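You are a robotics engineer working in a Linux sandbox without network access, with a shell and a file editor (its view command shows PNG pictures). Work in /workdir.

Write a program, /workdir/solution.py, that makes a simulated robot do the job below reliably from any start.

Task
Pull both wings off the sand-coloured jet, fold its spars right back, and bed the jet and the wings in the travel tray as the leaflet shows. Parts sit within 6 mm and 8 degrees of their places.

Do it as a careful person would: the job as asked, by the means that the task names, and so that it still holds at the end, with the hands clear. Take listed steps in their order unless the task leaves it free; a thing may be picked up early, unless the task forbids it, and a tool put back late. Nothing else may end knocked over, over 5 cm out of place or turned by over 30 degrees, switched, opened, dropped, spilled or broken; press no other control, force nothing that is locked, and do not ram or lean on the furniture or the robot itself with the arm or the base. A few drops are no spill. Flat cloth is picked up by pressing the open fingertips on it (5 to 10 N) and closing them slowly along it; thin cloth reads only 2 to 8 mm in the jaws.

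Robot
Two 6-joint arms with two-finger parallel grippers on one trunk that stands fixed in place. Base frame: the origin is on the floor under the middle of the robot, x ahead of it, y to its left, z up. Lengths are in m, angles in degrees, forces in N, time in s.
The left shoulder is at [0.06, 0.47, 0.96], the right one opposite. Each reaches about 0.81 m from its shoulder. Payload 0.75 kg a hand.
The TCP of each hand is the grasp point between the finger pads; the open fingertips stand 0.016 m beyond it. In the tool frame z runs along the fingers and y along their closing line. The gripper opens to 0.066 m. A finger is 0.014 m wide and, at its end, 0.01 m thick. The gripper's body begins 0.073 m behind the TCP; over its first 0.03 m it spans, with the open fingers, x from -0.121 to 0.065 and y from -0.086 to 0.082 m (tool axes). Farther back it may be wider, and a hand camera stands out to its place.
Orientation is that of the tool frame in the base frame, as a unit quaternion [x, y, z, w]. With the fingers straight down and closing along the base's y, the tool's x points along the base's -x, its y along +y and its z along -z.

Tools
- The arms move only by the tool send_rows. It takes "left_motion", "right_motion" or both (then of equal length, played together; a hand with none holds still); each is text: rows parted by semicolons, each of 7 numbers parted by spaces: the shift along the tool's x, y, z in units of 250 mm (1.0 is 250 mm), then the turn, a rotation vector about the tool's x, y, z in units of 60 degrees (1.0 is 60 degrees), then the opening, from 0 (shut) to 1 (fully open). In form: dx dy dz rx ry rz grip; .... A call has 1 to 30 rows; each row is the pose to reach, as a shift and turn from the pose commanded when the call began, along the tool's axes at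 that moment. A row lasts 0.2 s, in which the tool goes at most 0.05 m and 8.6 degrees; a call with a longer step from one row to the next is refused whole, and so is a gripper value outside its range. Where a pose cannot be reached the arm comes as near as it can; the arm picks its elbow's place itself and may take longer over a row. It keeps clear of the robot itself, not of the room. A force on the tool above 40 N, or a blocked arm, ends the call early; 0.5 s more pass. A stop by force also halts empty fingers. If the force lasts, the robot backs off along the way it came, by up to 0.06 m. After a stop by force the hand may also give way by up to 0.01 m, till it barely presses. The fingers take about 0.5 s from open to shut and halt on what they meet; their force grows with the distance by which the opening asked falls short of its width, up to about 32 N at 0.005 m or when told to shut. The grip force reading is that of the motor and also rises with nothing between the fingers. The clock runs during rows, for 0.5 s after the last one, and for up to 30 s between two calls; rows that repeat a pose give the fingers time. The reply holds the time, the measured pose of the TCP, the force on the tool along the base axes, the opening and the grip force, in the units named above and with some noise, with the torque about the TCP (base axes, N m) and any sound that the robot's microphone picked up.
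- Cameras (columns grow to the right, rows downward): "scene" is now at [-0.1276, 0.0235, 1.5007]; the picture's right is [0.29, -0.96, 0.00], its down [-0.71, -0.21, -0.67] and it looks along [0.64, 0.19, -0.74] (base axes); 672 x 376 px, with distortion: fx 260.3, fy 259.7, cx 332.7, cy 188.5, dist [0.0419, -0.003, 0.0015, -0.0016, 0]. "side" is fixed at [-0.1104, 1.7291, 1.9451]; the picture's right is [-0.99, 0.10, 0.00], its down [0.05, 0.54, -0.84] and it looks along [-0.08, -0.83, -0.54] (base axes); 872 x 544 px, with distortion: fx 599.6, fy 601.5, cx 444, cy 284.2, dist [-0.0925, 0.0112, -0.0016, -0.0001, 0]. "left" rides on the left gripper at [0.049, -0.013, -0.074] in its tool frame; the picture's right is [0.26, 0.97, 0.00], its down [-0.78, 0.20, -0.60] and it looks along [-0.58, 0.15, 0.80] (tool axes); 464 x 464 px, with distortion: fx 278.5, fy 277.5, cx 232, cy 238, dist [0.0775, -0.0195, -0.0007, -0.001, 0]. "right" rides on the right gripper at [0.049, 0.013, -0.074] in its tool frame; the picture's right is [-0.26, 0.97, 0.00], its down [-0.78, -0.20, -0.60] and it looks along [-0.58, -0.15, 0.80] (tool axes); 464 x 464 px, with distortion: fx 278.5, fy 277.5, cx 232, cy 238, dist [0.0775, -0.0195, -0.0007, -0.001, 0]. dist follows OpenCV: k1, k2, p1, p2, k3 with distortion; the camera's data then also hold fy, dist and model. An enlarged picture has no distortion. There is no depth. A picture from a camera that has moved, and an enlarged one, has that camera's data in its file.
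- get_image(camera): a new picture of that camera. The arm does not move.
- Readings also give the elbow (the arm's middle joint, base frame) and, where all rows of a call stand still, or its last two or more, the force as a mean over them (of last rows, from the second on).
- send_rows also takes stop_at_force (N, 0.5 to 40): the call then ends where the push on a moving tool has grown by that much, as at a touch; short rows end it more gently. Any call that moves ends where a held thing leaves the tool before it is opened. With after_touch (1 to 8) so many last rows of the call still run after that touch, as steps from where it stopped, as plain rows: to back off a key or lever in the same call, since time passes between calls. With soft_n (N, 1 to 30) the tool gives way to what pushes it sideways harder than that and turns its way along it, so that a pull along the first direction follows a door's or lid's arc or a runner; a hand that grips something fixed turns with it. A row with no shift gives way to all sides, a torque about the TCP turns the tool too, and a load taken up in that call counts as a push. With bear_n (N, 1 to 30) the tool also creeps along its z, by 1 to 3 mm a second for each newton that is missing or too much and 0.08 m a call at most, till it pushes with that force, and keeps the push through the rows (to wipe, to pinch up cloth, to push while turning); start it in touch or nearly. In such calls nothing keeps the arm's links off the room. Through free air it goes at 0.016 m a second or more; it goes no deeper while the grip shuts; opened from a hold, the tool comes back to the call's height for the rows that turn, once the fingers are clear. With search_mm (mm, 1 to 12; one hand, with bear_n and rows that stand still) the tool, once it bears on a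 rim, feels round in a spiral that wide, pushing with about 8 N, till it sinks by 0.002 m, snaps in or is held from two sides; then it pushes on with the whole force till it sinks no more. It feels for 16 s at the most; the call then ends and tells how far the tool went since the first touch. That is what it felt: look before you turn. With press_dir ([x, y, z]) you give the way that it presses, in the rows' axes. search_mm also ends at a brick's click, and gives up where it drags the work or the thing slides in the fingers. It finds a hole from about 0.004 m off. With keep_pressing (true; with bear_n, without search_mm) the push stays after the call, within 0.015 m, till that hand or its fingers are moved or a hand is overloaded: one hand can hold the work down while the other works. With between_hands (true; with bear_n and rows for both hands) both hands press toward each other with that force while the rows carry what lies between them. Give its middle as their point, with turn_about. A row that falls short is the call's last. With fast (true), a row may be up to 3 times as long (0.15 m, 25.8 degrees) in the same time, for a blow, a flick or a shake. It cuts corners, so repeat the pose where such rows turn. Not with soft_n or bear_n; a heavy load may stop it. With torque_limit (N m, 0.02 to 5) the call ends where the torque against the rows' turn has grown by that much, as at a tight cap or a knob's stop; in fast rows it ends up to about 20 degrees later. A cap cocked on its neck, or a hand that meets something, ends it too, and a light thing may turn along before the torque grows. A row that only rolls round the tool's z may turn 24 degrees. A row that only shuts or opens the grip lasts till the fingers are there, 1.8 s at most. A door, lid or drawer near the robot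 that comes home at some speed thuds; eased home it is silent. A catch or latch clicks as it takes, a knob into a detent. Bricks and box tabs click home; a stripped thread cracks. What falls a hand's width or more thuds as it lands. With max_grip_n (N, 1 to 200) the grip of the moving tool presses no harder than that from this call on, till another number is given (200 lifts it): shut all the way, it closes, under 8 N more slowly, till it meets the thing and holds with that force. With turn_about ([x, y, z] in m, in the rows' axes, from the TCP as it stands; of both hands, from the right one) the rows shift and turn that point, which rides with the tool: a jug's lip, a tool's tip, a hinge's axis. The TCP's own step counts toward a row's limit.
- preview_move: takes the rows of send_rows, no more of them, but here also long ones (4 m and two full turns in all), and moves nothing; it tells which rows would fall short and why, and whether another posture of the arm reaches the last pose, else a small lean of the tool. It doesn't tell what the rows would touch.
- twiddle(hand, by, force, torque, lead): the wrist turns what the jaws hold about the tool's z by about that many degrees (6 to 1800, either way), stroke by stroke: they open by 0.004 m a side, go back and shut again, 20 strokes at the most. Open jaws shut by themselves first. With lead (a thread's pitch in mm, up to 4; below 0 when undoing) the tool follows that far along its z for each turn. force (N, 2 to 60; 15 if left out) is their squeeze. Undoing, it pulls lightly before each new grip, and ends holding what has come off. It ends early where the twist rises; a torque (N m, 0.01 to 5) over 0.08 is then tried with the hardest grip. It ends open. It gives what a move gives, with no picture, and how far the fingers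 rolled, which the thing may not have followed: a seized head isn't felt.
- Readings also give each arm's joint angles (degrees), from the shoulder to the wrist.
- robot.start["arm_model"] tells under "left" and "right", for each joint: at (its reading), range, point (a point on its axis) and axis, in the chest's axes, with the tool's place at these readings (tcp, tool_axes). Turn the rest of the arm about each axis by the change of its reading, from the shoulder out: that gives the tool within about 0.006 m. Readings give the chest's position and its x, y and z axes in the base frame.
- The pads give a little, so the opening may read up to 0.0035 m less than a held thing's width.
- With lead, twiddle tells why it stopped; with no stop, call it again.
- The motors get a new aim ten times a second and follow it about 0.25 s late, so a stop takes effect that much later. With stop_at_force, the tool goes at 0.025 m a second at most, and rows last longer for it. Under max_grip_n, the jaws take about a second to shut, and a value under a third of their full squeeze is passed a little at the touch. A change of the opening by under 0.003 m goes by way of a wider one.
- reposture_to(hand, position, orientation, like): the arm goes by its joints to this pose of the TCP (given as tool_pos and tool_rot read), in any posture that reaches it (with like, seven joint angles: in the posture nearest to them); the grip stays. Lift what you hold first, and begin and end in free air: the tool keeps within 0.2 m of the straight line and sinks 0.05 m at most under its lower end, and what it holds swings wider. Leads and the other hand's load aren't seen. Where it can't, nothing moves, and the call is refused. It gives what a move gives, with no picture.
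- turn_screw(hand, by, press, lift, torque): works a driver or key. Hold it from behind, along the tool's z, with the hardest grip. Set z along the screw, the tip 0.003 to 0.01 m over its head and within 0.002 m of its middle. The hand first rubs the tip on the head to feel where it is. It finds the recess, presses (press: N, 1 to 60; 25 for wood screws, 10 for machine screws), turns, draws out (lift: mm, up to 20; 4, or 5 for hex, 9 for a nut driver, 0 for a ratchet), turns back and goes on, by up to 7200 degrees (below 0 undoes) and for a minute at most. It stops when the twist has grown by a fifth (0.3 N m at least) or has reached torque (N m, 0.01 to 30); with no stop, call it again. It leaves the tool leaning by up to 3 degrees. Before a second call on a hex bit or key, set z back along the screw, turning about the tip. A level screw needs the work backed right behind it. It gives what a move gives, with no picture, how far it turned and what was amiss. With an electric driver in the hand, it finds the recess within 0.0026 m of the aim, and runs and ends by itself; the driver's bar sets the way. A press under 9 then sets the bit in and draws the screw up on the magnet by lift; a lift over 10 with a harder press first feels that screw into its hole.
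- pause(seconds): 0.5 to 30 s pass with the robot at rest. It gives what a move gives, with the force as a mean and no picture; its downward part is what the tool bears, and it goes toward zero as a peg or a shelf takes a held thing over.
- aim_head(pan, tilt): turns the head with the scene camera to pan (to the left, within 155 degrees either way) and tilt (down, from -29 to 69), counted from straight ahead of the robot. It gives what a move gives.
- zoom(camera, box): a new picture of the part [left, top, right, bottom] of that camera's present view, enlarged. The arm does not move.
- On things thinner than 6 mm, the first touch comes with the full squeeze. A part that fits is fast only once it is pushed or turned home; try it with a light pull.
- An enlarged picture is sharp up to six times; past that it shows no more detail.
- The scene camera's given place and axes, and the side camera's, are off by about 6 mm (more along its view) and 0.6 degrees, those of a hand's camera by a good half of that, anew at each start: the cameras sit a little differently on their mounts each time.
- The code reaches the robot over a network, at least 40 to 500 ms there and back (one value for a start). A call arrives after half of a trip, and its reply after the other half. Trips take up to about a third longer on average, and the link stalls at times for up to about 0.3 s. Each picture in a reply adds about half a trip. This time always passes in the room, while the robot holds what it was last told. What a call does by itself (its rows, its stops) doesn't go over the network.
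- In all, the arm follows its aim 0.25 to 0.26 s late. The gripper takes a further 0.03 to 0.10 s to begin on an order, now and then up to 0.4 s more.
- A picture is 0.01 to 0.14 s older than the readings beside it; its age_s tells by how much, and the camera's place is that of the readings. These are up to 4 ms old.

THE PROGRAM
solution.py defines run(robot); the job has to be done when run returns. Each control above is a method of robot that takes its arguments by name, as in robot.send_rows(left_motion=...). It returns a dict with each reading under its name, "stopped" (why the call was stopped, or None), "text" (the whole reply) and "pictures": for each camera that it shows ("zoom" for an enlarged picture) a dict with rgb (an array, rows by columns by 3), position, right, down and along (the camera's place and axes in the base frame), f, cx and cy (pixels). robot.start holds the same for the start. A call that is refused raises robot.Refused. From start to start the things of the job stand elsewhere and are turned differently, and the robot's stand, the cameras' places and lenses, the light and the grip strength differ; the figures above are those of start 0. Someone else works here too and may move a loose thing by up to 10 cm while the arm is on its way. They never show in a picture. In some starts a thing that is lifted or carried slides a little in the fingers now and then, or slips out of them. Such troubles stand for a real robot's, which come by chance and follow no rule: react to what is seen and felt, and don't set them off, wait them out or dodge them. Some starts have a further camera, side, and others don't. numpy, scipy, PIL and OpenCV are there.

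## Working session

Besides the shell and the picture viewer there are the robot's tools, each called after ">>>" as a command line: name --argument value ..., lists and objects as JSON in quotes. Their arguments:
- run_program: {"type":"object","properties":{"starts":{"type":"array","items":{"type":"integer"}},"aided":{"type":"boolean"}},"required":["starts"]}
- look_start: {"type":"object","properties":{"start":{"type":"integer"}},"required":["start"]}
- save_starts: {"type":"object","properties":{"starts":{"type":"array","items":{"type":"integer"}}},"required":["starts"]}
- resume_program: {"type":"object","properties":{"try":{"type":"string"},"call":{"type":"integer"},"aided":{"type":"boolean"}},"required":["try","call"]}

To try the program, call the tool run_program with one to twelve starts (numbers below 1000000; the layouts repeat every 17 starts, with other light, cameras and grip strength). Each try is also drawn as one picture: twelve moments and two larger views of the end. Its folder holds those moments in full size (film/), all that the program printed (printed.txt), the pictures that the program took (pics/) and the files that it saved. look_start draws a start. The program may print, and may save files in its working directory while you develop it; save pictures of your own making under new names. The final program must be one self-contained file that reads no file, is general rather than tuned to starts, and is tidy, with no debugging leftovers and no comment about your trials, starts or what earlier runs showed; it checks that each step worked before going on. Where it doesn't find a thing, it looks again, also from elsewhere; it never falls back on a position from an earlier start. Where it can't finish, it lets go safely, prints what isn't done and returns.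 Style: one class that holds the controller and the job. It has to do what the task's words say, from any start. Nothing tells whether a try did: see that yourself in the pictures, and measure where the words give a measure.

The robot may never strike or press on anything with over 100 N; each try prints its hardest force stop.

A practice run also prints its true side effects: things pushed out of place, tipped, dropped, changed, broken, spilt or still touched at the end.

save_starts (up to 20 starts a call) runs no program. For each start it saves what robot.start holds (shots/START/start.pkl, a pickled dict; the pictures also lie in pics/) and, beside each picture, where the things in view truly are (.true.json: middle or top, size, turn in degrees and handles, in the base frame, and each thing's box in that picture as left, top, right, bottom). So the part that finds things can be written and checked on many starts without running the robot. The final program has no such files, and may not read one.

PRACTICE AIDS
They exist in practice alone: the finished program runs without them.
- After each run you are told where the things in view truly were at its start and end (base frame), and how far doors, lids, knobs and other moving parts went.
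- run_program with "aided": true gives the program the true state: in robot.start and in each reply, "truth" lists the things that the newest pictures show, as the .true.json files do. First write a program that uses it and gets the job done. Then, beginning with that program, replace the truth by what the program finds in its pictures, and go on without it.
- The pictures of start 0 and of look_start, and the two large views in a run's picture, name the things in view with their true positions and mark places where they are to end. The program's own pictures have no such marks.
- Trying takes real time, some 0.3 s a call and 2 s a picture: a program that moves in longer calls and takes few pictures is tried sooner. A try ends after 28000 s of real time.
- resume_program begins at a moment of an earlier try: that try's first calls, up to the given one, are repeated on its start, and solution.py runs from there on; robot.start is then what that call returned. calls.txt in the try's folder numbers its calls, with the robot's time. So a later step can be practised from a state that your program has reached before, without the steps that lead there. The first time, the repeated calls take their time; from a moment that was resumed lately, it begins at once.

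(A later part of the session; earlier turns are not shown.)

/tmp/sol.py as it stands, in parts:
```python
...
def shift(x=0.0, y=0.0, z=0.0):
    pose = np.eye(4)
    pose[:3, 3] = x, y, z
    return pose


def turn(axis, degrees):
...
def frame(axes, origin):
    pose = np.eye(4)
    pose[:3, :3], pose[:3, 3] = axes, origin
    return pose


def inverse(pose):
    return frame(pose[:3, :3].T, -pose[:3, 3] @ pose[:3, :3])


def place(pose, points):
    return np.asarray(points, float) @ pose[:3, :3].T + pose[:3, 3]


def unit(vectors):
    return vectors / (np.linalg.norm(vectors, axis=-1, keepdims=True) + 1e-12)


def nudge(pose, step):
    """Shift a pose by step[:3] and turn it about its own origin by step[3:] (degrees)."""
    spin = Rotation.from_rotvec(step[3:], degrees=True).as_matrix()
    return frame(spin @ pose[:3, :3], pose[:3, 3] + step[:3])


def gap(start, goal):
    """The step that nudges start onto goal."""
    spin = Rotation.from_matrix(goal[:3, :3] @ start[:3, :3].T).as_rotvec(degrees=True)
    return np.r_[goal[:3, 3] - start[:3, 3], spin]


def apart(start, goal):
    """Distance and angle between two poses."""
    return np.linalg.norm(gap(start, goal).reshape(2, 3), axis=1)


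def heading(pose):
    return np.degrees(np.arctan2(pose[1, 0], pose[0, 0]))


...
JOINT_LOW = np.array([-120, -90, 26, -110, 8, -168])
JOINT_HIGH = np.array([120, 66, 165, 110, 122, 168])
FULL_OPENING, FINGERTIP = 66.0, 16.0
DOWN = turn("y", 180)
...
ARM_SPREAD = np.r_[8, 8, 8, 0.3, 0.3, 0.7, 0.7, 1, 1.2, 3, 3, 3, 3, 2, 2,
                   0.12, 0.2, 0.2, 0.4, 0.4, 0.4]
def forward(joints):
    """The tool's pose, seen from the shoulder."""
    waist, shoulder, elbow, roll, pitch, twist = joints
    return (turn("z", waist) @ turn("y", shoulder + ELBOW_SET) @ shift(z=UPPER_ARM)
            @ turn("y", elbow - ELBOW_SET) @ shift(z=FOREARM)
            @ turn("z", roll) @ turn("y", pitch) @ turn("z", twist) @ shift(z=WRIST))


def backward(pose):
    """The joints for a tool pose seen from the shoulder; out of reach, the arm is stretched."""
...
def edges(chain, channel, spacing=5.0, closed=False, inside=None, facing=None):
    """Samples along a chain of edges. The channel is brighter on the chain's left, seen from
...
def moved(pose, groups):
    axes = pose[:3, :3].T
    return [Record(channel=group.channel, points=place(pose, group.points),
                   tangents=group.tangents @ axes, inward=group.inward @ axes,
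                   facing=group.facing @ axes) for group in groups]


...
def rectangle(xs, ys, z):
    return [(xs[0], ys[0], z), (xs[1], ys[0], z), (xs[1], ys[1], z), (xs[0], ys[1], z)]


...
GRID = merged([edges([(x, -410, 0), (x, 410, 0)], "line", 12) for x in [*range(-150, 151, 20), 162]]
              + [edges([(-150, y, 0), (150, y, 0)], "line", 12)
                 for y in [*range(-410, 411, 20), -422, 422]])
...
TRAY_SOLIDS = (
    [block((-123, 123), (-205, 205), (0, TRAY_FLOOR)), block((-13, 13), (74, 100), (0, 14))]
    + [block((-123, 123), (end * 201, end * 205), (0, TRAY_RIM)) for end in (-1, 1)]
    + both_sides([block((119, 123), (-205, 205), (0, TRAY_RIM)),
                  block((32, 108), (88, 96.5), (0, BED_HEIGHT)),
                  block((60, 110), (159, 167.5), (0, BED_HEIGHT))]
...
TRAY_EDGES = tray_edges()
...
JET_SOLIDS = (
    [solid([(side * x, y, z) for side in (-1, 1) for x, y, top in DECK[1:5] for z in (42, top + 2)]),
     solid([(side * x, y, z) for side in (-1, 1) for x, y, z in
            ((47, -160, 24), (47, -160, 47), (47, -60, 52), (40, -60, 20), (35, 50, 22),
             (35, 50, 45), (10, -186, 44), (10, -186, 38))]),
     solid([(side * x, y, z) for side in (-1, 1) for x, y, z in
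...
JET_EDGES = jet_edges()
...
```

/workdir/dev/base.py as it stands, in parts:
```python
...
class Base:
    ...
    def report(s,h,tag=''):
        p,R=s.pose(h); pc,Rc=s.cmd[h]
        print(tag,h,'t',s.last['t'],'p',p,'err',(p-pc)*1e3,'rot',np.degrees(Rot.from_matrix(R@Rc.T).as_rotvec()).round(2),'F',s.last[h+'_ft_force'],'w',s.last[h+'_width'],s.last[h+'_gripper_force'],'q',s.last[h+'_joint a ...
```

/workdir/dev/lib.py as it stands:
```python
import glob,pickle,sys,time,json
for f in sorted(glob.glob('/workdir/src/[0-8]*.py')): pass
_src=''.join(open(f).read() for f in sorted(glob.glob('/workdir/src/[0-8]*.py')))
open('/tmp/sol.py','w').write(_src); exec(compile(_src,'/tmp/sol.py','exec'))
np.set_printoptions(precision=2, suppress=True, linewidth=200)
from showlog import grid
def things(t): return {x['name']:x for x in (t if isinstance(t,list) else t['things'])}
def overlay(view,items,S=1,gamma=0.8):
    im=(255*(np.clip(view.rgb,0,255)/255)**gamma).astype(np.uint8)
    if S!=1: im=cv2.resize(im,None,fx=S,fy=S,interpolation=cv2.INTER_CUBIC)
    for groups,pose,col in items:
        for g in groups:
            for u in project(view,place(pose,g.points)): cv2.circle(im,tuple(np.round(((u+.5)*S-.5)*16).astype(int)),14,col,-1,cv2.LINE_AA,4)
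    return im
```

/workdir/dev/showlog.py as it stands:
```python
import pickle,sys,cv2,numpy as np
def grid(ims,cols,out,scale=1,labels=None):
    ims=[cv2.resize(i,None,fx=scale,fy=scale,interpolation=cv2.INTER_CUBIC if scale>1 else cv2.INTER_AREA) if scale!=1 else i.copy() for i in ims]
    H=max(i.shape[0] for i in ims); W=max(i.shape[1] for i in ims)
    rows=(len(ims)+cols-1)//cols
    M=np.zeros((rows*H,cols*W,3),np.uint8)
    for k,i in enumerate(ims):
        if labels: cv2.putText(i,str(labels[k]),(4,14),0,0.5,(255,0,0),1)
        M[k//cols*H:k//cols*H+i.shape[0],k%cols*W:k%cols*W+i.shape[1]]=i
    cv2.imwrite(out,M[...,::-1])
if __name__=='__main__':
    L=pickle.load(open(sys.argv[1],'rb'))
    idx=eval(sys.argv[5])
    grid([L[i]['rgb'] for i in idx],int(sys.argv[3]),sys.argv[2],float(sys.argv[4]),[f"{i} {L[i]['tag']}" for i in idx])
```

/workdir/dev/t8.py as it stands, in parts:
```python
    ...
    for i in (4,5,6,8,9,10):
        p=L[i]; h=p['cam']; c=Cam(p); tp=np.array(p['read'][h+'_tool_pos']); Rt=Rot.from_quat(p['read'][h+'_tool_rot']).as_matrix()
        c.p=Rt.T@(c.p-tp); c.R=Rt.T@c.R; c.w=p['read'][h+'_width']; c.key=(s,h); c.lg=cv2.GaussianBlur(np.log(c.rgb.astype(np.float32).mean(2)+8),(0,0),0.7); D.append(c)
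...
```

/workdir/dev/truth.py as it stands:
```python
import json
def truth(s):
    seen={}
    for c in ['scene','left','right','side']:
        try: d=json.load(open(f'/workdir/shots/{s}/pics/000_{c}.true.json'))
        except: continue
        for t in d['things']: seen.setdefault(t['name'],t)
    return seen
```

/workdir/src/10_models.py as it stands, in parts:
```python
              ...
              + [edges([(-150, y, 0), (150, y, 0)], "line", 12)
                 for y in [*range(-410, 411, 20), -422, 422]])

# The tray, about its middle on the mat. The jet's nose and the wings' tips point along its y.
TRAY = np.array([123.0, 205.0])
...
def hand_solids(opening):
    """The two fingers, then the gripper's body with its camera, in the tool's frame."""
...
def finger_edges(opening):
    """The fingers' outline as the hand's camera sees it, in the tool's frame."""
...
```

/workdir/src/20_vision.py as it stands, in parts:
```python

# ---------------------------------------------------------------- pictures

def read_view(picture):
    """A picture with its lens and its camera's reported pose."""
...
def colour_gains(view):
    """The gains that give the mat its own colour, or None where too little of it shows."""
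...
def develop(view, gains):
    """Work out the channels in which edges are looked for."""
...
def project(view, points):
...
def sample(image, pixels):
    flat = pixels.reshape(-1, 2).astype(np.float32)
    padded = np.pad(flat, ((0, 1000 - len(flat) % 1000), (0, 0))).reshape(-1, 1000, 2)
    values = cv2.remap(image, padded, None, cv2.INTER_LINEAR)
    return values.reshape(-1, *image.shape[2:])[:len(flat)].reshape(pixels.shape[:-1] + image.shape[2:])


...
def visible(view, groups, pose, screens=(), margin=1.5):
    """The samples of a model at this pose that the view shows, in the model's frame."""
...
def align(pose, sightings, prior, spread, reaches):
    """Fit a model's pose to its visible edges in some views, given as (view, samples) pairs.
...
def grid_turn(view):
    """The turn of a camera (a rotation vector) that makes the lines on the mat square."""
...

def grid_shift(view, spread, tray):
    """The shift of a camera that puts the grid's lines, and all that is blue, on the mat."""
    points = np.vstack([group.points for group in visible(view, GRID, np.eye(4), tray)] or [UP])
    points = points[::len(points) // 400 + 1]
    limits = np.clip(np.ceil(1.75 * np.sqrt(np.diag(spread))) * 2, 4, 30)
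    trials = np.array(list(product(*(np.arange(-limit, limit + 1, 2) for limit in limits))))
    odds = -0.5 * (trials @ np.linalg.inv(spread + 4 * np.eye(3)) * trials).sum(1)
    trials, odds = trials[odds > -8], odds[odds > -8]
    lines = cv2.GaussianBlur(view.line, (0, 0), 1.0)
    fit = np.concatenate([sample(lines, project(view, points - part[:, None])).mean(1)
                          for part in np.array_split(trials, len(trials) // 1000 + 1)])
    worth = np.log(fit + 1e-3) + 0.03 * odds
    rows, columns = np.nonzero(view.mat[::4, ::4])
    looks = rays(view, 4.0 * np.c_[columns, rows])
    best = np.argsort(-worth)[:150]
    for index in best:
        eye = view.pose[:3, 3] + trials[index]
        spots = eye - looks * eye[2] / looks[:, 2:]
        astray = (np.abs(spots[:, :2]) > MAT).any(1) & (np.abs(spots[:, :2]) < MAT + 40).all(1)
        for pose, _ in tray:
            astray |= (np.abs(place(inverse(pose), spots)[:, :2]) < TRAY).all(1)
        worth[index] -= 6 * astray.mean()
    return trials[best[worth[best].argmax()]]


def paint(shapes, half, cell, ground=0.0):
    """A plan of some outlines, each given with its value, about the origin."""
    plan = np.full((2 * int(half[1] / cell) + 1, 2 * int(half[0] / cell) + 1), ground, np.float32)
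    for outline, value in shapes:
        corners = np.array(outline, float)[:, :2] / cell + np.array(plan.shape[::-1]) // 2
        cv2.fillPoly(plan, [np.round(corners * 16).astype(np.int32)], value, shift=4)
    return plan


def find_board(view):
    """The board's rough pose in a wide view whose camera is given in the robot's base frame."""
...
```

```bash
cd /workdir/src; cat > 40_robot.py <<'E'

class Trouble(Exception):
    """A step did not work out."""


class JetPacker:
    """Controls both arms and does the job."""

    def __init__(self, robot):
        self.robot = robot
        self.reply = robot.start
        self.base = np.eye(4)
        self.head = np.eye(4)
        self.gains = {}
        self.wide = None
        self.tray = None
        self.jet = None
        self.wings = {}
        self.left, self.right = self.new_arm("left", 1), self.new_arm("right", -1)

    # ------------------------------------------------------------ where the arms are

    def new_arm(self, name, side):
        arm = Record(name=name, side=side, shoulder=shift(60, side * 470, 960), errors=np.zeros(21),
                     doubt=np.diag(ARM_SPREAD ** 2.0), looked_from=None, load=None,
                     opening=self.reply[name + "_width"] * 1000)
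        arm.aim = self.reading(arm)
        arm.mount = inverse(arm.aim) @ read_view(self.reply["pictures"][name]).pose
        arm.camera = arm.mount
        return arm

    def reading(self, arm):
        return frame(Rotation.from_quat(self.reply[arm.name + "_tool_rot"]).as_matrix(),
                     1000 * np.array(self.reply[arm.name + "_tool_pos"]))

    def width(self, arm):
        return 1000 * self.reply[arm.name + "_width"]

    def force(self, arm):
        return np.array(self.reply[arm.name + "_ft_force"])

    def joints(self, arm):
        return backward(inverse(arm.shoulder) @ self.reading(arm))

    def true_pose(self, arm, joints, errors=None):
        errors = arm.errors if errors is None else errors
        return (nudge(self.base @ arm.shoulder, errors[:6])
                @ forward(joints + errors[6:12] + errors[15:]) @ shift(*errors[12:15]))

    def tool(self, arm):
        return self.true_pose(arm, self.joints(arm))

    def joints_for(self, arm, pose):
        """The joint readings at which the tool truly has this pose."""
        foot = nudge(self.base @ arm.shoulder, arm.errors[:6])
        return (backward(inverse(foot) @ pose @ shift(*-arm.errors[12:15]))
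                - arm.errors[6:12] - arm.errors[15:])

    def reaches(self, arm, pose):
        joints = self.joints_for(arm, pose)
        return bool((joints > JOINT_LOW).all() and (joints < JOINT_HIGH).all())

    def learn(self, arm, slopes, step, noise):
        """A Kalman update of the arm's errors."""
        gain = arm.doubt @ slopes.T @ np.linalg.inv(slopes @ arm.doubt @ slopes.T + noise)
        arm.errors = arm.errors + gain @ step
        arm.doubt = arm.doubt - gain @ slopes @ arm.doubt
        arm.doubt = (arm.doubt + arm.doubt.T) / 2

    # ------------------------------------------------------------ moving

    def play(self, arm, aims, **options):
        """Send the arm through commanded poses, one a row. Tells whether it got to the end."""
        for first in range(0, len(aims), 30):
            rows = []
            for aim in aims[first:first + 30]:
                step = gap(np.eye(4), inverse(arm.aim) @ aim) / np.repeat([250, 60], 3)
                rows.append(" ".join(f"{value:.5f}" for value in (*step, arm.opening / FULL_OPENING)))
            self.reply = self.robot.send_rows(**{arm.name + "_motion": "; ".join(rows)}, **options)
            arm.aim = self.reading(arm) if self.reply["stopped"] else aim
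            if self.reply["stopped"]:
                return False
        return True

    def aim_for(self, arm, pose):
        return arm.shoulder @ forward(self.joints_for(arm, pose))

    def slide(self, arm, aims, pace=25.0, rest=0, **options):
        """Go along straight lines through commanded poses; pace is the longest row."""
        rows, last = [], arm.aim
        for aim in aims:
            count = int(max(apart(last, aim) / (pace, min(7.5, 0.3 * pace + 1)))) + 1
            rows += [nudge(last, gap(last, aim) * (k + 1) / count) for k in range(count)]
            last = aim
        return self.play(arm, rows + [last] * rest, **options)

    def move(self, arm, *poses, **options):
        return self.slide(arm, [self.aim_for(arm, pose) for pose in poses], **options)

    def advance(self, arm, pose, **options):
        """Go to a pose, keeping up whatever lead the command has over the lagging tool."""
        lead = gap(self.reading(arm), self.aim_for(arm, pose))
        return self.slide(arm, [nudge(arm.aim, lead)], **options)

    def settle(self, arm, pose, within=1.0, tries=5):
        """Correct the command until the tool is at the pose."""
        for _ in range(tries):
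            distance, angle = apart(self.tool(arm), pose)
            if distance < within and angle < within or not self.advance(arm, pose, pace=12):
                break
        return apart(self.tool(arm), pose)[0]

    def set_jaws(self, arm, opening, **options):
        arm.opening = float(np.clip(opening, 0, FULL_OPENING))
        self.play(arm, [arm.aim] * 2, **options)
        return self.width(arm)

    def route(self, arm, start, goal):
        """Tool poses between two poses, with the joints turning evenly and the tool not sagging."""
        first, last = self.joints_for(arm, start), self.joints_for(arm, goal)
        count = int(max(np.abs(last - first).max() / 6, apart(start, goal)[0] / 35)) + 1
        poses = []
        for part in np.arange(1, count + 1) / count:
            pose = self.true_pose(arm, first + part * (last - first))
            pose[2, 3] = max(pose[2, 3], start[2, 3] + part * (goal[2, 3] - start[2, 3]))
            poses.append(pose)
        return poses

    def travel(self, arm, goal, height=150.0, pace=45.0):
        """Go up to a safe height, across and down again."""
        ends = []
        for pose in (self.tool(arm), goal):
            raised = shift(z=max(0.0, height - pose[2, 3])) @ pose
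            ends.append(self.true_pose(arm, np.clip(self.joints_for(arm, raised), JOINT_LOW, JOINT_HIGH)))
        if not self.move(arm, ends[0], *self.route(arm, *ends), goal, pace=pace):
            raise Trouble(f"the {arm.name} arm was stopped: {self.reply['stopped']}")

    def park(self, arm):
        """Take the arm out of the other arm's and the scene camera's way."""
        self.travel(arm, self.base @ shift(260, arm.side * 580, 1040) @ DOWN, height=200)

E
cat > 50_look.py <<'E'
    # ------------------------------------------------------------ looking

    def shoot(self, camera, box=None):
        if box is None:
            return read_view(self.robot.get_image(camera=camera)["pictures"][camera])
        return read_view(self.robot.zoom(camera=camera, box=[float(v) for v in box])["pictures"]["zoom"])

    def balance(self, camera, view):
        gains = self.gains.get(camera)
        gains = colour_gains(view) if gains is None else gains
        self.gains[camera] = gains
        develop(view, np.ones(3) if gains is None else gains)

    def screens(self, *without):
        """The things on the board, as (pose, solids) pairs."""
        things = [thing for thing in (self.tray, self.jet, *self.wings.values())
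                  if thing is not None and not any(thing is other for other in without)]
        return [(thing.pose, thing.solids) for thing in things]

    def register(self, view, pivot, spread, reaches=(5, 3, 2)):
        """Fit a view to the grid and the tray. Gives the step that corrects its camera."""
        groups = visible(view, GRID, np.eye(4), self.screens())
        if self.tray is not None:
            groups += moved(self.tray.pose, visible(view, TRAY_EDGES, self.tray.pose, self.screens(), 0))
        fit = align(shift(*pivot), [(view, moved(shift(*-pivot), groups))], shift(*pivot), spread, reaches)
        fit.step = gap(shift(*pivot), inverse(fit.pose) @ shift(*pivot) @ shift(*pivot))
        return fit

    def find_workplace(self):
        """Find the board and the tray with the scene camera, and register that camera."""
        for pan, tilt in ((0, 48), (0, 40), (15, 50), (-15, 50)):
            self.reply = self.robot.aim_head(pan=pan, tilt=tilt)
            self.wide = self.shoot("scene")
            develop(self.wide, np.ones(3))
            score, board = find_board(self.wide)
            if score < 0.25:
                continue
            self.base = self.head = inverse(board)
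            self.tray = Record(pose=shift(-20, -215), solids=TRAY_SOLIDS, edges=TRAY_EDGES)
            view = self.scene_view(rectangle((-168, 168), (-200, 428), 0))
            eye = view.pose[:3, 3]
            spread = np.eye(3) * 6 ** 2 + np.outer(unit(eye), unit(eye)) * 25 ** 2
            spin = grid_turn(view)
            if spin is None:
                continue
            view.pose = nudge(np.eye(4), np.r_[0, 0, 0, spin]) @ view.pose
            view.pose[:3, 3] += grid_shift(view, spread, self.screens())
            fit = self.register(view, np.zeros(3), np.diag([9.0, 9, 9, 1, 1, 1]))
            self.head = nudge(np.eye(4), fit.step) @ view.pose @ inverse(view.reported)
            if fit.score > 0.25:
                eye = self.wide.pose[:3, 3]
                level = turn("z", heading(self.head))
                self.base = shift(*place(self.head, eye) - place(level, eye)) @ level
                return fit
        raise Trouble("the board with the tray is not to be seen")

    def scene_view(self, points):
        """An enlarged picture from the scene camera that takes in these points."""
        pixels = project(self.wide, place(inverse(self.head), points))
        size = self.wide.size
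        half = size / 2 * np.clip((np.ptp(pixels, axis=0) / size).max() * 1.05, 1 / 6, 1)
        middle = np.clip((pixels.min(0) + pixels.max(0)) / 2, half, size - half)
        view = self.shoot("scene", np.r_[middle - half, middle + half])
        view.reported, view.pose = view.pose, self.head @ view.pose
        self.balance("scene", view)
        for arm in (self.left, self.right):
            view.screens.append((self.tool(arm), hand_solids(self.width(arm))))
        return view

    def find_fingers(self, arm):
        """Measure where the hand's camera sits, from the outline of the open fingers."""
        view = self.shoot(arm.name)
        develop(view, np.ones(3))
        view.pose = np.eye(4)
        outline = moved(inverse(arm.mount), finger_edges(self.width(arm)))
        spread = np.diag([3.0, 3, 3, 0.3, 0.3, 0.3]) ** 2
        fits = [align(shift(x, y), [(view, outline)], np.eye(4), spread, (2.5, 1.5, 0.8))
                for x, y in product((-6, -3, 0, 3, 6), repeat=2)]
        best = max(fits, key=lambda fit: fit.score)
        if best.score > 0.6:
            arm.camera = arm.mount @ inverse(best.pose)
        return best

    def hand_view(self, arm):
        """A picture from a hand's camera, registered to the board. It also calibrates the arm."""
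        view = self.shoot(arm.name)
        joints = backward(inverse(arm.shoulder) @ view.pose @ inverse(arm.mount))
        if arm.looked_from is not None:
            stays = np.r_[np.ones(15), np.exp(-np.abs(joints - arm.looked_from).sum() / 60 - 0.05)
                          * np.ones(6)]
            arm.errors = arm.errors * stays
            arm.doubt = arm.doubt * np.outer(stays, stays) + np.diag((1 - stays ** 2) * ARM_SPREAD ** 2)
        arm.looked_from = joints

        def refresh():
            view.tool = self.true_pose(arm, joints)
            view.pose = view.tool @ arm.camera
            view.screens = [(view.tool, hand_solids(self.width(arm))[:2])]
            slopes = np.array([gap(view.tool, self.true_pose(arm, joints, arm.errors + 0.01 * change))
                               for change in np.eye(21)]).T / 0.01
            return slopes, slopes @ arm.doubt @ slopes.T

        slopes, spread = refresh()
        self.balance(arm.name, view)
        before = arm.errors, arm.doubt
        if np.trace(spread[3:, 3:]) > 1.5 ** 2:
            spin = grid_turn(view)
            if spin is not None:
                self.learn(arm, slopes[3:], spin, 0.04 * np.eye(3))
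                slopes, spread = refresh()
        if np.trace(spread[:3, :3]) > 5 ** 2:
            step = grid_shift(view, spread[:3, :3], self.screens(self.jet, *self.wings.values()))
            self.learn(arm, slopes[:3], step, 4 * np.eye(3))
            slopes, spread = refresh()
        view.fit = self.register(view, view.tool[:3, 3], spread)
        view.sure = view.fit.score > 0.3 and view.fit.support.sum() > 25
        if view.sure:
            noise = np.linalg.inv(view.fit.told + 1e-4 * np.eye(6))
            self.learn(arm, slopes, (spread + noise) @ np.linalg.solve(spread, view.fit.step), noise)
        else:
            arm.errors, arm.doubt = before
        refresh()
        return view

E
cd ../dev; cat >> lib.py <<'E'
def make_fake(s,L):
    st=pickle.load(open(f'/workdir/shots/{s}/start.pkl','rb'))
    class R:
        start=st
        def aim_head(self,**k): return L[0]['read']
    class P(JetPacker):
        queue=[]
        def shoot(self,camera,box=None):
            p=L[self.queue.pop(0)]; self.reply=p['read']; return read_view(p)
    return P(R())
E
cat > t14.py <<'E'
from lib import *
from truth import truth
ims=[]
for s in (0,1,2,3,5,7,9,11,12,13,14,15):
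    L=pickle.load(open(f'../runs/009_start{s}/log.pkl','rb')); T=truth(s); B=np.array(T['travel board']['centre'])*1e3+[0,0,3]
    p=make_fake(s,L); p.queue=[0,1]; t=time.time(); f=p.find_workplace()
    print(s,'score %.2f'%f.score,inverse(p.base)[:3,3]-B,gap(np.eye(4),p.head)[3:],'%.1fs'%(time.time()-t))
    for arm,i in((p.left,4),(p.right,8)):
        p.queue=[i]; f=p.find_fingers(arm); print('    fing %.2f'%f.score,gap(arm.mount,arm.camera),end='')
    print()
    j=T['sand-coloured jet']; J=shift(*(np.array(j['centre'])*1e3-B)[:2])@turn('z',j['yaw']+90)
    p.jet=Record(pose=J,solids=JET_SOLIDS)
    for i in range(12,len(L)):
        arm=p.left if L[i]['cam']=='left' else p.right
        p.queue=[i]; t=time.time(); v=p.hand_view(arm)
        fj=align(J,[(v,visible(v,JET_EDGES,J,[(J,JET_SOLIDS)],0))],J,np.diag([100,100,.1,.01,.01,10]),(5,3,2))
        print('    ',arm.name,'%.2f n%d'%(v.fit.score,v.fit.support.sum()),v.fit.step,'jet %.2f'%fj.score,gap(J,fj.pose)[[0,1,5]],'%.1fs'%(time.time()-t))
        if s in(0,7): ims.append(overlay(v,[(visible(v,GRID,np.eye(4),p.screens()),np.eye(4),(255,0,0)),(visible(v,TRAY_EDGES,p.tray.pose,p.screens(),0),p.tray.pose,(0,255,0)),(visible(v,JET_EDGES,J,p.screens(),0),J,(255,0,255))]))
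grid(ims[:6],3,'../v/a.png')
E
python3 t14.py
```

```text
0 score 0.41 [ 9.43 -5.53 -1.63] [ 0.03 -0.19  0.34] 2.7s
    fing 0.99 [-5.59 -0.47 -4.14  0.04 -0.11 -0.13]    fing 0.95 [-4.24 -3.51 -1.17  0.08 -0.09  0.01]
     left 0.63 n409 [-0.16 -0.78  0.47  0.03  0.01 -0.08] jet 0.75 [-0.16 -0.29 -0.01] 2.1s
     left 0.68 n514 [-0.2  -1.01  0.71  0.17 -0.05 -0.12] jet 0.58 [ 1.67 -1.88 -1.04] 0.2s
     right 0.65 n352 [-0.7  -0.31  0.53  0.03  0.02  0.03] jet 0.67 [-0.02 -1.45 -1.35] 2.7s
     right 0.76 n299 [-0.26  0.58  0.11  0.35  0.03  0.1 ] jet 0.00 [0. 0. 0.] 0.1s
1 score 0.44 [ 5.    0.39 -9.53] [-0.58 -0.05 -1.11] 2.4s
    fing 1.00 [ 1.9  -4.44  0.25  0.01  0.03  0.08]    fing 1.00 [-3.99 -4.59  0.57 -0.02 -0.06  0.18]
     left 0.53 n310 [ 0.32  0.47 -0.27 -0.09 -0.02  0.13] jet 0.23 [ 6.82  1.57 -1.72] 1.8s
     left 0.56 n443 [-1.64  0.43 -0.08  0.11 -0.44  0.55] jet 0.14 [-1.74  0.42  0.29] 0.2s
     right 0.69 n509 [ 1.26 -0.34 -0.68  0.    0.03 -0.  ] jet 0.48 [-6.75  2.14  1.45] 2.0s
     right 0.74 n307 [ 1.14 -0.12  0.29  0.29  0.21  0.22] jet 0.00 [0. 0. 0.] 0.1s
2 score 0.35 [ 3.46  2.43 -3.42] [ 0.21 -0.24 -0.08] 1.6s
    fing 0.97 [-4.93 -1.44 -1.81  0.01 -0.09  0.02]    fing 0.96 [-1.91  1.12 -3.84 -0.   -0.09 -0.02]
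3 score 0.40 [15.1  -6.29 -5.97] [0.18 0.   0.34] 1.9s
    fing 0.99 [-4.13  4.11  1.82 -0.09 -0.02  0.03]    fing 0.97 [-5.46 -0.37  0.1   0.02 -0.1  -0.02]
     left 0.57 n310 [ 0.15 -1.23  0.19 -0.02 -0.07 -0.08] jet 0.73 [-1.71  0.72 -0.28] 1.9s
     right 0.64 n447 [-0.94  0.85  0.21 -0.04  0.03 -0.02] jet 0.49 [-7.33 -0.51 -0.  ] 1.8s
     right 0.75 n300 [-0.3   2.13  1.17 -0.04  0.18  0.1 ] jet 0.00 [0. 0. 0.] 0.1s
5 score 0.39 [ 7.51  8.85 -1.37] [-0.25 -0.39 -0.57] 1.9s
    fing 0.99 [ 0.24 -3.97 -0.73 -0.13  0.02  0.27]    fing 0.94 [ 0.25  0.66 -7.81 -0.   -0.08  0.08]
     left 0.59 n344 [-0.49 -0.06  0.47  0.07  0.    0.06] jet 0.75 [0.11 1.22 0.13] 2.0s
     left 0.71 n573 [ 0.5  -1.73  0.54  0.19 -0.07 -0.2 ] jet 0.68 [ 1.03  0.44 -0.1 ] 0.1s
     right 0.67 n431 [-1.04  0.74  1.14 -0.05 -0.    0.04] jet 0.57 [ 1.77  4.66 -1.27] 1.9s
     right 0.71 n289 [-0.91  1.74  0.93 -0.06  0.05  0.31] jet 0.00 [0. 0. 0.] 0.1s
7 score 0.36 [14.13  3.56 -1.89] [-1.26  0.24 -0.5 ] 2.8s
    fing 1.00 [-3.47  3.37  1.2   0.04 -0.04 -0.17]    fing 0.93 [-5.36 -2.19  5.93 -0.03  0.02  0.09]
     left 0.57 n344 [ 0.44 -1.26  0.5   0.05 -0.05 -0.02] jet 0.78 [1.37 1.2  0.62] 2.1s
     left 0.63 n422 [ 0.17 -1.82  1.51  0.39 -0.12 -0.1 ] jet 0.66 [ 0.01 -0.69  0.66] 0.1s
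     right 0.60 n386 [ 0.2  -0.39  1.86 -0.04  0.06  0.05] jet 0.58 [ 2.75 -2.18 -0.87] 1.7s
     right 0.75 n293 [1.81 0.69 0.21 0.42 0.36 0.19] jet 0.00 [0. 0. 0.] 0.1s
9 score 0.38 [8.9  7.27 5.38] [-0.58  0.65 -0.01] 2.2s
    fing 1.00 [-3.3   0.89  2.04 -0.06 -0.03  0.04]    fing 1.00 [-3.97  0.99  4.6   0.02 -0.03 -0.1 ]
11 score 0.36 [ 3.98 -2.77 -4.71] [-0.2   0.2  -0.58] 1.9s
    fing 1.00 [-0.57  2.1   1.45 -0.12 -0.01  0.09]    fing 0.91 [-3.42  0.59 -5.14 -0.04 -0.12  0.07]
     right 0.67 n394 [ 0.76  0.2   0.1  -0.01  0.03  0.08] jet 0.55 [ 0.15 -0.35 -0.44] 1.6s
     right 0.77 n304 [ 1.42 -0.24  0.21  0.16  0.06  0.39] jet 0.00 [0. 0. 0.] 0.1s
12 score 0.38 [ 5.91  1.58 -1.49] [-0.6  -0.52 -0.64] 2.4s
    fing 1.00 [-1.15  0.08 -4.14 -0.06 -0.04  0.04]    fing 0.96 [-2.39 -0.66 -2.29  0.11 -0.07 -0.12]
     left 0.64 n388 [-0.24 -0.47  0.9  -0.   -0.05 -0.01] jet 0.78 [-1.42 -0.33 -0.32] 2.4s
     left 0.68 n546 [ 0.78 -0.42 -0.45 -0.   -0.13  0.  ] jet 0.56 [-1.65  0.93  0.49] 0.1s
     right 0.64 n391 [-0.08 -0.24  0.99 -0.05 -0.01 -0.01] jet 0.71 [-0.08  0.19 -1.29] 1.9s
     right 0.75 n309 [0.05 0.1  0.16 0.15 0.2  0.15] jet 0.00 [0. 0. 0.] 0.1s
13 score 0.43 [ 13.58   5.32 -11.97] [-0.5   0.07 -0.67] 2.3s
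    fing 1.00 [-5.75  1.97  3.08  0.01 -0.01 -0.08]    fing 0.95 [-2.14  1.45 -3.1  -0.14 -0.08  0.17]
     left 0.58 n349 [ 0.16  0.46 -0.51 -0.05 -0.02  0.09] jet 0.62 [-4.66 -2.07 -0.47] 2.2s
     left 0.56 n481 [-2.51  1.74 -0.96 -0.25 -0.33  0.52] jet 0.44 [-2.11 -0.21  0.39] 0.2s
     right 0.69 n415 [ 0.31 -0.55  0.67 -0.06 -0.04  0.06] jet 0.49 [ 1.11 -3.55 -1.61] 2.2s
     right 0.75 n304 [-0.33  0.56  0.63  0.29  0.15  0.25] jet 0.00 [0. 0. 0.] 0.1s
14 score 0.47 [ 8.18 -2.83  4.6 ] [-0.01 -0.11  0.22] 2.5s
    fing 0.97 [-1.31 -1.69 -3.87 -0.05 -0.06  0.06]    fing 0.94 [-5.54  0.33  3.66 -0.03 -0.04  0.02]
     left 0.62 n369 [-0.36  0.8  -0.01 -0.    0.    0.05] jet 0.69 [-1.19 -1.21 -1.03] 2.1s
     left 0.69 n564 [-0.66  0.9  -0.82  0.07 -0.09  0.33] jet 0.44 [0.26 0.37 0.07] 0.2s
     right 0.69 n380 [ 0.55  0.49 -1.54 -0.04 -0.04  0.04] jet 0.72 [-0.05  0.89 -1.65] 1.9s
     right 0.78 n306 [-1.41  0.93  0.34  0.01  0.13 -0.06] jet 0.00 [0. 0. 0.] 0.1s
15 score 0.40 [-2.37  1.52 12.83] [-0.14 -0.91 -0.22] 2.5s
    fing 1.00 [-3.66 -1.03  3.42  0.07 -0.04 -0.03]    fing 0.98 [ 3.26  0.89 -3.14 -0.08  0.01  0.12]
     right 0.57 n349 [-0.34  0.1   1.04 -0.07  0.05  0.  ] jet 0.79 [-0.37  1.57 -1.52] 1.5s
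     right 0.66 n281 [ 0.15 -0.26  1.66  0.1   0.1   0.12] jet 0.00 [0. 0. 0.] 0.1s
```

```bash
cd /workdir/dev; sed -i 's/for s in (0,1,2,3,5,7,9,11,12,13,14,15):/for s in (1,13):/; s/if s in(0,7)/if s in(1,13)/' t14.py; python3 t14.py >/dev/null; python3 - <<'E'
import pickle
from truth import truth
for s in (1,13):
    L=pickle.load(open(f'../runs/009_start{s}/log.pkl','rb'))
    print(truth(s)['sand-coloured jet'], [t for t in L[12]['truth'] if 'jet' in t['name']])
E
```

```text
{'name': 'sand-coloured jet', 'centre': [0.497, 0.241, 0.8], 'size': [0.38, 0.219, 0.1], 'yaw': -35.0, 'tilt': 0, 'foot_top_z': [0.75, 0.85], 'box': [200, 169, 306, 262]} [{'name': 'sand-coloured jet', 'centre': [0.497, 0.241, 0.8], 'size': [0.38, 0.219, 0.1], 'yaw': -35.0, 'tilt': 0, 'foot_top_z': [0.75, 0.85]}]
{'name': 'sand-coloured jet', 'centre': [0.575, 0.211, 0.796], 'size': [0.38, 0.219, 0.1], 'yaw': -153.0, 'tilt': 4, 'foot_top_z': [0.733, 0.859], 'box': [283, 124, 340, 182]} [{'name': 'sand-coloured jet', 'centre': [0.575, 0.211, 0.796], 'size': [0.38, 0.219, 0.1], 'yaw': -153.0, 'tilt': 4, 'foot_top_z': [0.733, 0.859]}]
```

View /workdir/v/a.png

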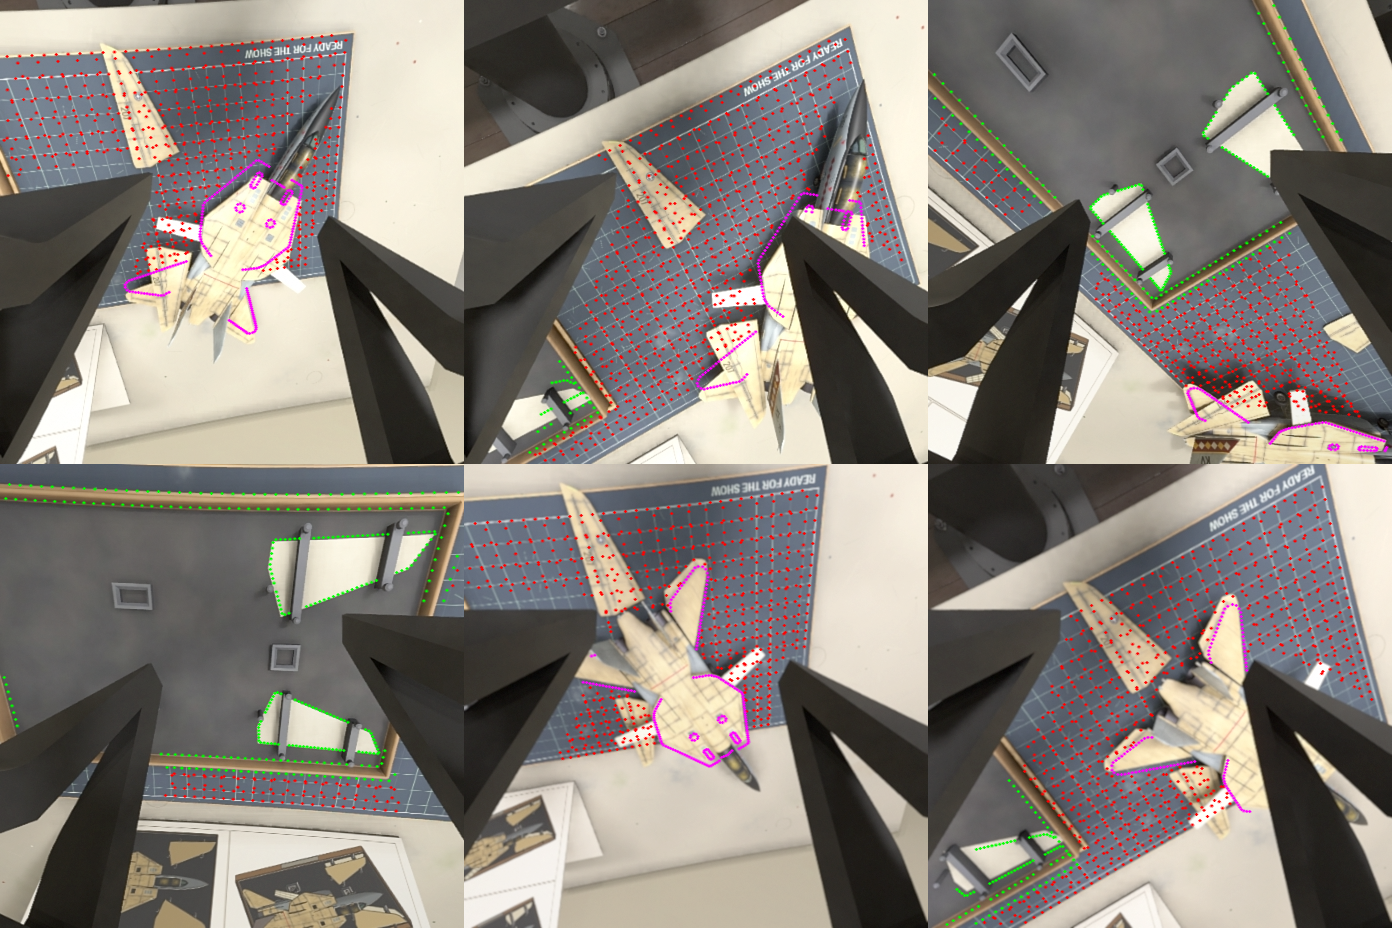

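```bash
cd /workdir/src; python3 - <<'E'
s=open('20_vision.py').read()
a=s.index('def grid_shift'); b=s.index('def paint')
s=s[:a]+'''def grid_shifts(view, spread, screens):
    """The likeliest shifts of a camera, of the given spread, that put the grid's lines in place."""
    points = np.vstack([group.points for group in visible(view, GRID[:1], np.eye(4), screens)] or [UP])
    points = points[::len(points) // 300 + 1]
    limits = np.clip(np.ceil(2 * np.sqrt(np.diag(spread))) * 2, 4, 36)
    trials = np.array(list(product(*(np.arange(-limit, limit + 1, 2) for limit in limits))))
    trials = trials[(trials @ np.linalg.inv(spread + 4 * np.eye(3)) * trials).sum(1) < 16]
    lines = cv2.GaussianBlur(view.line, (0, 0), 1.0)
    fit = np.concatenate([sample(lines, project(view, points - part[:, None])).mean(1)
                          for part in np.array_split(trials, len(trials) // 1000 + 1)])
    peaks = []
    while len(peaks) < 12 and fit.max() > 0:
        peaks.append(trials[fit.argmax()])
        fit[np.linalg.norm(trials - peaks[-1], axis=1) < 11] = 0
    return peaks or [np.zeros(3)]


'''+s[b:]
open('20_vision.py','w').write(s)
s=open('10_models.py').read()
s=s.replace('''                 for y in [*range(-410, 411, 20), -422, 422]])
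''','''                 for y in [*range(-410, 411, 20), -422, 422]]
              + [edges(rectangle((-168, 168), (-428, 428), 0)[::-1], "warm", 8, closed=True)])
''')
open('10_models.py','w').write(s)
s=open('50_look.py').read()
a=s.index('    def register'); b=s.index('    def find_workplace')
s=s[:a]+'''    def register(self, view, pivot, spread, landmarks, reaches=(5, 3, 2)):
        """Fit a view to the grid and some things. The fit's step corrects the view's camera."""
        groups = visible(view, GRID, np.eye(4), self.screens())
        for thing in filter(None, landmarks):
            groups += moved(thing.pose, visible(view, thing.edges, thing.pose, self.screens(), 0))
        fit = align(shift(*pivot), [(view, moved(shift(*-pivot), groups))], shift(*pivot), spread, reaches)
        fit.step = gap(shift(*pivot), shift(*pivot) @ inverse(fit.pose) @ shift(*pivot))
        return fit

    def rough_shift(self, view, spread):
        """The camera's shift, where it may be lost by a square of the grid or more."""
        def worth(step):
            trial = Record(**{**vars(view), "pose": shift(*step) @ view.pose})
            trial.screens = [(shift(*step) @ pose, solids) for pose, solids in view.screens]
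            fit = self.register(trial, trial.pose[:3, 3], np.diag([2, 2, 2, 0.2, 0.2, 0.2]) ** 2,
                                (self.tray, self.jet), (3, 2))
            return (fit.support - 0.3).sum()
        return max(grid_shifts(view, spread, self.screens()), key=worth)

'''+s[b:]
s=s.replace("view.pose[:3, 3] += grid_shift(view, spread, self.screens())","view.pose[:3, 3] += self.rough_shift(view, spread)")
s=s.replace("self.register(view, np.zeros(3), np.diag([9.0, 9, 9, 1, 1, 1]))","self.register(view, np.zeros(3), np.diag([9.0, 9, 9, 1, 1, 1]), [self.tray])")
s=s.replace('''            step = grid_shift(view, spread[:3, :3], self.screens(self.jet, *self.wings.values()))
            self.learn(arm, slopes[:3], step, 4 * np.eye(3))
''','''            self.learn(arm, slopes[:3], self.rough_shift(view, spread[:3, :3]), 4 * np.eye(3))
''')
s=s.replace("self.register(view, view.tool[:3, 3], spread)","self.register(view, view.tool[:3, 3], spread, [self.tray])")
open('50_look.py','w').write(s)
E
cd ../dev; sed -i 's/for s in (1,13):/for s in (0,1,3,5,7,11,12,13,14,15):/; s/p.jet=Record(pose=J,solids=JET_SOLIDS)/p.jet=Record(pose=J,solids=JET_SOLIDS,edges=JET_EDGES)/' t14.py; python3 t14.py | grep -v fing
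```

```text
0 score 0.48 [ 7.23 -5.84 -3.02] [ 0.01 -0.03  0.29] 2.5s
     left 0.64 n505 [-0.61  0.38 -1.78  0.03  0.06 -0.06] jet 0.74 [ 0.06 -0.66 -0.08] 1.9s
     left 0.70 n595 [ 0.11 -0.58 -0.97  0.19 -0.04 -0.13] jet 0.57 [ 1.6  -1.73 -1.08] 0.1s
     right 0.67 n423 [ 0.76 -0.49 -0.86  0.01 -0.01  0.01] jet 0.67 [-0.15 -1.44 -1.32] 1.7s
     right 0.78 n365 [-0.04  1.21  0.22  0.38  0.01  0.25] jet 0.00 [0. 0. 0.] 0.1s
1 score 0.45 [  0.75  -1.   -16.45] [-0.7   0.41 -1.24] 2.4s
     left 0.56 n376 [-0.49  0.18 -0.78 -0.07  0.04  0.11] jet 0.55 [ 2.71 -2.23 -0.51] 2.2s
     left 0.56 n508 [ 1.37  1.54 -0.69  0.07 -0.34  0.63] jet 0.45 [-1.28 -1.8  -0.2 ] 0.1s
     right 0.70 n547 [-0.5  -1.49  1.42  0.04  0.07 -0.02] jet 0.47 [-7.12  1.96  1.4 ] 2.1s
     right 0.76 n342 [-0.17  0.6   1.24  0.28  0.22  0.33] jet 0.00 [0. 0. 0.] 0.1s
3 score 0.46 [14.31 -6.42 -5.98] [0.16 0.04 0.27] 2.6s
     left 0.61 n406 [-0.54 -0.38 -0.84  0.04 -0.04 -0.12] jet 0.73 [-0.9   0.19 -0.37] 2.3s
     right 0.67 n531 [-1.26 -0.37  1.16 -0.11  0.03 -0.05] jet 0.08 [ 0.02 -4.11 -0.06] 2.2s
     right 0.77 n347 [-1.5   1.62  1.78 -0.04  0.22  0.1 ] jet 0.00 [0. 0. 0.] 0.1s
5 score 0.46 [ 7.03 10.56  0.19] [-0.11 -0.43 -0.56] 2.2s
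     left 0.63 n428 [-0.45  0.22 -0.75  0.08  0.    0.06] jet 0.76 [0.55 1.55 0.12] 2.1s
     left 0.72 n646 [-0.29 -1.36  0.45  0.15 -0.05 -0.21] jet 0.67 [ 0.92  0.33 -0.16] 0.1s
     right 0.66 n482 [ 0.15  1.6  -0.93 -0.02 -0.    0.03] jet 0.57 [ 1.75  4.77 -1.3 ] 1.8s
     right 0.72 n348 [-1.75  2.57  0.38 -0.06  0.09  0.25] jet 0.00 [0. 0. 0.] 0.1s
7 score 0.43 [14.11  3.99 -1.63] [-1.23  0.24 -0.55] 2.5s
     left 0.61 n442 [ 0.48 -0.7   0.3   0.06 -0.07 -0.04] jet 0.78 [1.56 1.48 0.61] 2.1s
     left 0.66 n522 [ 0.21 -0.33  0.66  0.37 -0.12 -0.1 ] jet 0.69 [0.25 0.51 0.54] 0.1s
     right 0.62 n448 [-0.25 -1.52  1.88 -0.06  0.1   0.04] jet 0.58 [ 2.03 -2.89 -0.75] 2.2s
     right 0.76 n354 [0.23 2.18 0.93 0.41 0.33 0.16] jet 0.00 [0. 0. 0.] 0.1s
11 score 0.43 [ 3.85 -0.1  -4.56] [-0.01  0.19 -0.76] 2.4s
     right 0.70 n457 [-0.75 -0.74  1.26  0.02  0.07  0.08] jet 0.55 [ 0.18 -0.71 -0.53] 1.9s
     right 0.78 n365 [-0.07  0.56  0.99  0.06  0.05  0.44] jet 0.00 [0. 0. 0.] 0.1s
12 score 0.47 [4.22 5.12 2.75] [-0.3  -0.6  -0.48] 2.2s
     left 0.67 n490 [-0.55  0.66 -1.96  0.04 -0.01 -0.02] jet 0.77 [-0.71 -0.73 -0.38] 1.9s
     left 0.70 n642 [ 0.72  0.15 -1.21  0.03 -0.05  0.01] jet 0.56 [-0.71  0.79  0.51] 0.1s
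     right 0.67 n463 [ 0.2  -0.46  0.4  -0.02 -0.03  0.  ] jet 0.71 [-0.15 -0.8  -1.25] 1.7s
     right 0.77 n374 [-1.5   0.83  0.86  0.14  0.21  0.15] jet 0.00 [0. 0. 0.] 0.1s
13 score 0.48 [ 11.35   4.69 -14.67] [-0.56  0.28 -0.73] 2.2s
     left 0.59 n414 [ 0.17 -0.14 -1.24 -0.09 -0.01  0.1 ] jet 0.63 [-4.11 -2.17 -0.45] 1.7s
     left 0.57 n550 [ 0.31  1.48 -0.08 -0.29 -0.28  0.52] jet 0.55 [-2.53 -0.73 -0.09] 0.1s
     right 0.71 n474 [ 0.27  0.41 -0.39 -0.02 -0.01  0.08] jet 0.50 [ 0.89 -3.76 -1.54] 1.7s
     right 0.77 n369 [-1.34  1.3   0.65  0.34  0.12  0.43] jet 0.00 [0. 0. 0.] 0.1s
14 score 0.52 [ 5.92 -2.99  3.54] [-0.03  0.04  0.17] 2.2s
     left 0.65 n449 [ 0.84  0.77  0.37 -0.03 -0.08  0.05] jet 0.70 [-1.14 -1.22 -1.09] 2.3s
     left 0.70 n650 [ 0.99  1.77 -0.79  0.04 -0.03  0.31] jet 0.44 [1.25 1.24 0.12] 0.1s
     right 0.68 n425 [ 0.36  0.08 -0.82 -0.01 -0.05  0.02] jet 0.71 [ 0.19  0.82 -1.68] 2.5s
     right 0.80 n368 [-1.51  0.4  -0.05  0.1   0.11  0.09] jet 0.00 [0. 0. 0.] 0.1s
15 score 0.47 [-4.62  1.26 10.82] [-0.17 -0.71 -0.3 ] 2.3s
     right 0.62 n436 [-1.07 -0.69  1.37 -0.07  0.11  0.06] jet 0.78 [-0.78 -0.01 -1.41] 1.8s
     right 0.69 n344 [-0.66  0.52  1.15  0.14 -0.   -0.05] jet 0.00 [0. 0. 0.] 0.1s
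```

```bash
cd /workdir; cat > dev/expbase.py <<'E'


# ======== development only
import pickle
np.set_printoptions(precision=1, suppress=True, linewidth=200)
class Spy:
    def __init__(s, robot): s._r=robot; s.start=robot.start; s.Refused=robot.Refused; s.truth={}; s.note(robot.start); s.n=0
    def note(s, r):
        t=r.get('truth')
        if t: s.truth.update({x['name']:x for x in (t if isinstance(t,list) else t['things'])})
    def __getattr__(s, k):
        def f(**kw):
            r=getattr(s._r,k)(**kw); s.note(r); s.n+=1
            if r.get('stopped'): print('   STOPPED',k,r['stopped'])
            if 'sound' in r.get('text',''): print('   SOUND',[l for l in r['text'].split('\n') if 'sound' in l])
            return r
        return f
class Exp(JetPacker):
    def __init__(s, robot):
        s.log=[]; super().__init__(Spy(robot))
    def B(s): return np.array(s.robot.truth['travel board']['centre'])*1e3+[0,0,3]
    def tr(s, name):
        t=[v for k,v in s.robot.truth.items() if name in k][0]
        return np.array(t['centre'])*1e3-s.B(), t.get('yaw',0)+90, t.get('tilt',0), t.get('now')
    def tpose(s, name):
        c,yaw,_,_=s.tr(name)
        if name=='jet': c[2]-=50
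        return shift(*c)@turn('z',yaw)
    def say(s, tag, arm=None):
        o=f'[{s.robot.n}] {tag}'
        if arm: T=s.tool(arm); o+=f' tool {T[:3,3]} F {s.force(arm)} w {s.width(arm):.1f} gf {s.reply[arm.name+"_gripper_force"]}'
        for k,t in s.robot.truth.items():
            if 'spar' in k: o+=f' | {k[0]}spar {t["now"]}'
            elif 'sand' in k: o+=f' | {k[14]} {np.round(np.array(t["centre"])*1e3-s.B()).astype(int)} {t["yaw"]+90:.0f} t{t["tilt"]}'
        print(o)
    def keep(s, view, tag):
        s.log.append(dict(tag=tag,n=s.robot.n,truth=dict(s.robot.truth),rgb=view.rgb.astype(np.uint8),pose=view.pose,focus=view.focus,middle=view.middle,bend=view.bend,tool=getattr(view,'tool',None),read={k:v for k,v in s.reply.items() if k not in('pictures','text','truth')},tools=[s.tool(s.left),s.tool(s.right)]))
        return view
    def look(s, arm, tag):
        v=s.keep(s.hand_view(arm),tag); print(f'   look {len(s.log)-1} {tag} {v.fit.score:.2f} n{v.fit.support.sum():.0f}',v.fit.step); return v
    def scene(s, c, r, tag):
        return s.keep(s.scene_view(np.array(c)+[[x*r,y*r,0] for x in(-1,1) for y in(-1,1)]),tag)
    def save(s): pickle.dump(s.log,open('log.pkl','wb'))
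def run(robot):
    e=Exp(robot)
    try: experiment(e)
    finally: e.save()
E
cat > dev/e1.py <<'E'
def approach(e,arm,G,tag,opening=66):
    arm.opening=opening
    e.travel(arm,G@shift(z=-70)); e.look(arm,tag+'70')
    e.move(arm,G@shift(z=-30)); e.look(arm,tag+'30'); e.settle(arm,G@shift(z=-25),1.5)
    e.advance(arm,G,pace=10); print('   left',e.settle(arm,G)); e.look(arm,tag+'0'); e.say(tag,arm)
def experiment(e):
    e.park(e.right); e.park(e.left); e.find_workplace(); L=e.left
    print(e.find_fingers(L).score)
    e.jet=Record(pose=e.tpose('jet'),solids=JET_SOLIDS,edges=JET_EDGES)
    e.travel(L,shift(-60,200,230)@turn('z',-20)@DOWN); e.look(L,'survey')
    W=e.tpose('port wing'); G=W@shift(-5,-9.5,8)@turn('z',11.7)@DOWN
    approach(e,L,G,'wing')
    e.set_jaws(L,0); e.say('closed',L); e.look(L,'closed')
    for k in range(1,9):
        e.advance(L,G@shift(x=k*10),pace=5); e.say(f'pull{k}',L)
    e.look(L,'pulled'); e.scene(e.tool(L)[:3,3],120,'pulled')
    P=shift(-100,60,17)@turn('z',11.7)@DOWN
    e.travel(L,P@shift(z=-40),height=100); e.look(L,'carry'); e.advance(L,P,pace=10); e.settle(L,P); e.say('down',L); e.set_jaws(L,60); e.advance(L,P@shift(z=-60)); e.say('released',L); e.look(L,'released')
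    W=e.tpose('port wing'); G=W@shift(10,-6.5,13.5)@turn('z',11.7)@DOWN
    approach(e,L,G,'flat'); e.set_jaws(L,0); e.say('closed',L); e.look(L,'closed'); e.move(L,G@shift(z=-80)); e.say('lifted',L); e.look(L,'lifted'); e.scene(e.tool(L)[:3,3],120,'lifted')
    e.move(L,G@shift(z=-10)); e.advance(L,G,pace=10); e.settle(L,G); e.set_jaws(L,60); e.move(L,G@shift(z=-80)); e.say('released',L)
    J=e.tpose('jet'); piv=J@shift(-56,-43,47)
    def push(a): return piv@turn('z',12.7+a)@shift(-50,18,8)@turn('z',-a/2)@turn('z',0)@DOWN
    approach(e,L,push(-12),'spar',0)
    for a in range(0,57,8):
        e.advance(L,push(a),pace=5); e.say(f'fold{a}',L)
    e.look(L,'folded'); e.move(L,push(40)@shift(z=-10),push(40)@shift(z=-80)); e.say('clear',L); e.scene(J[:3,3],200,'folded')
E
cat > build.sh <<'E'
#!/bin/sh
cd /workdir
if [ -n "$1" ]; then cat src/[0-8]*.py dev/expbase.py dev/$1 > solution.py; else cat src/*.py > solution.py; fi
python3 -c "compile(open('solution.py').read(),'s','exec')"
E
chmod +x build.sh; ./build.sh e1.py
```

```text
(no output)
```

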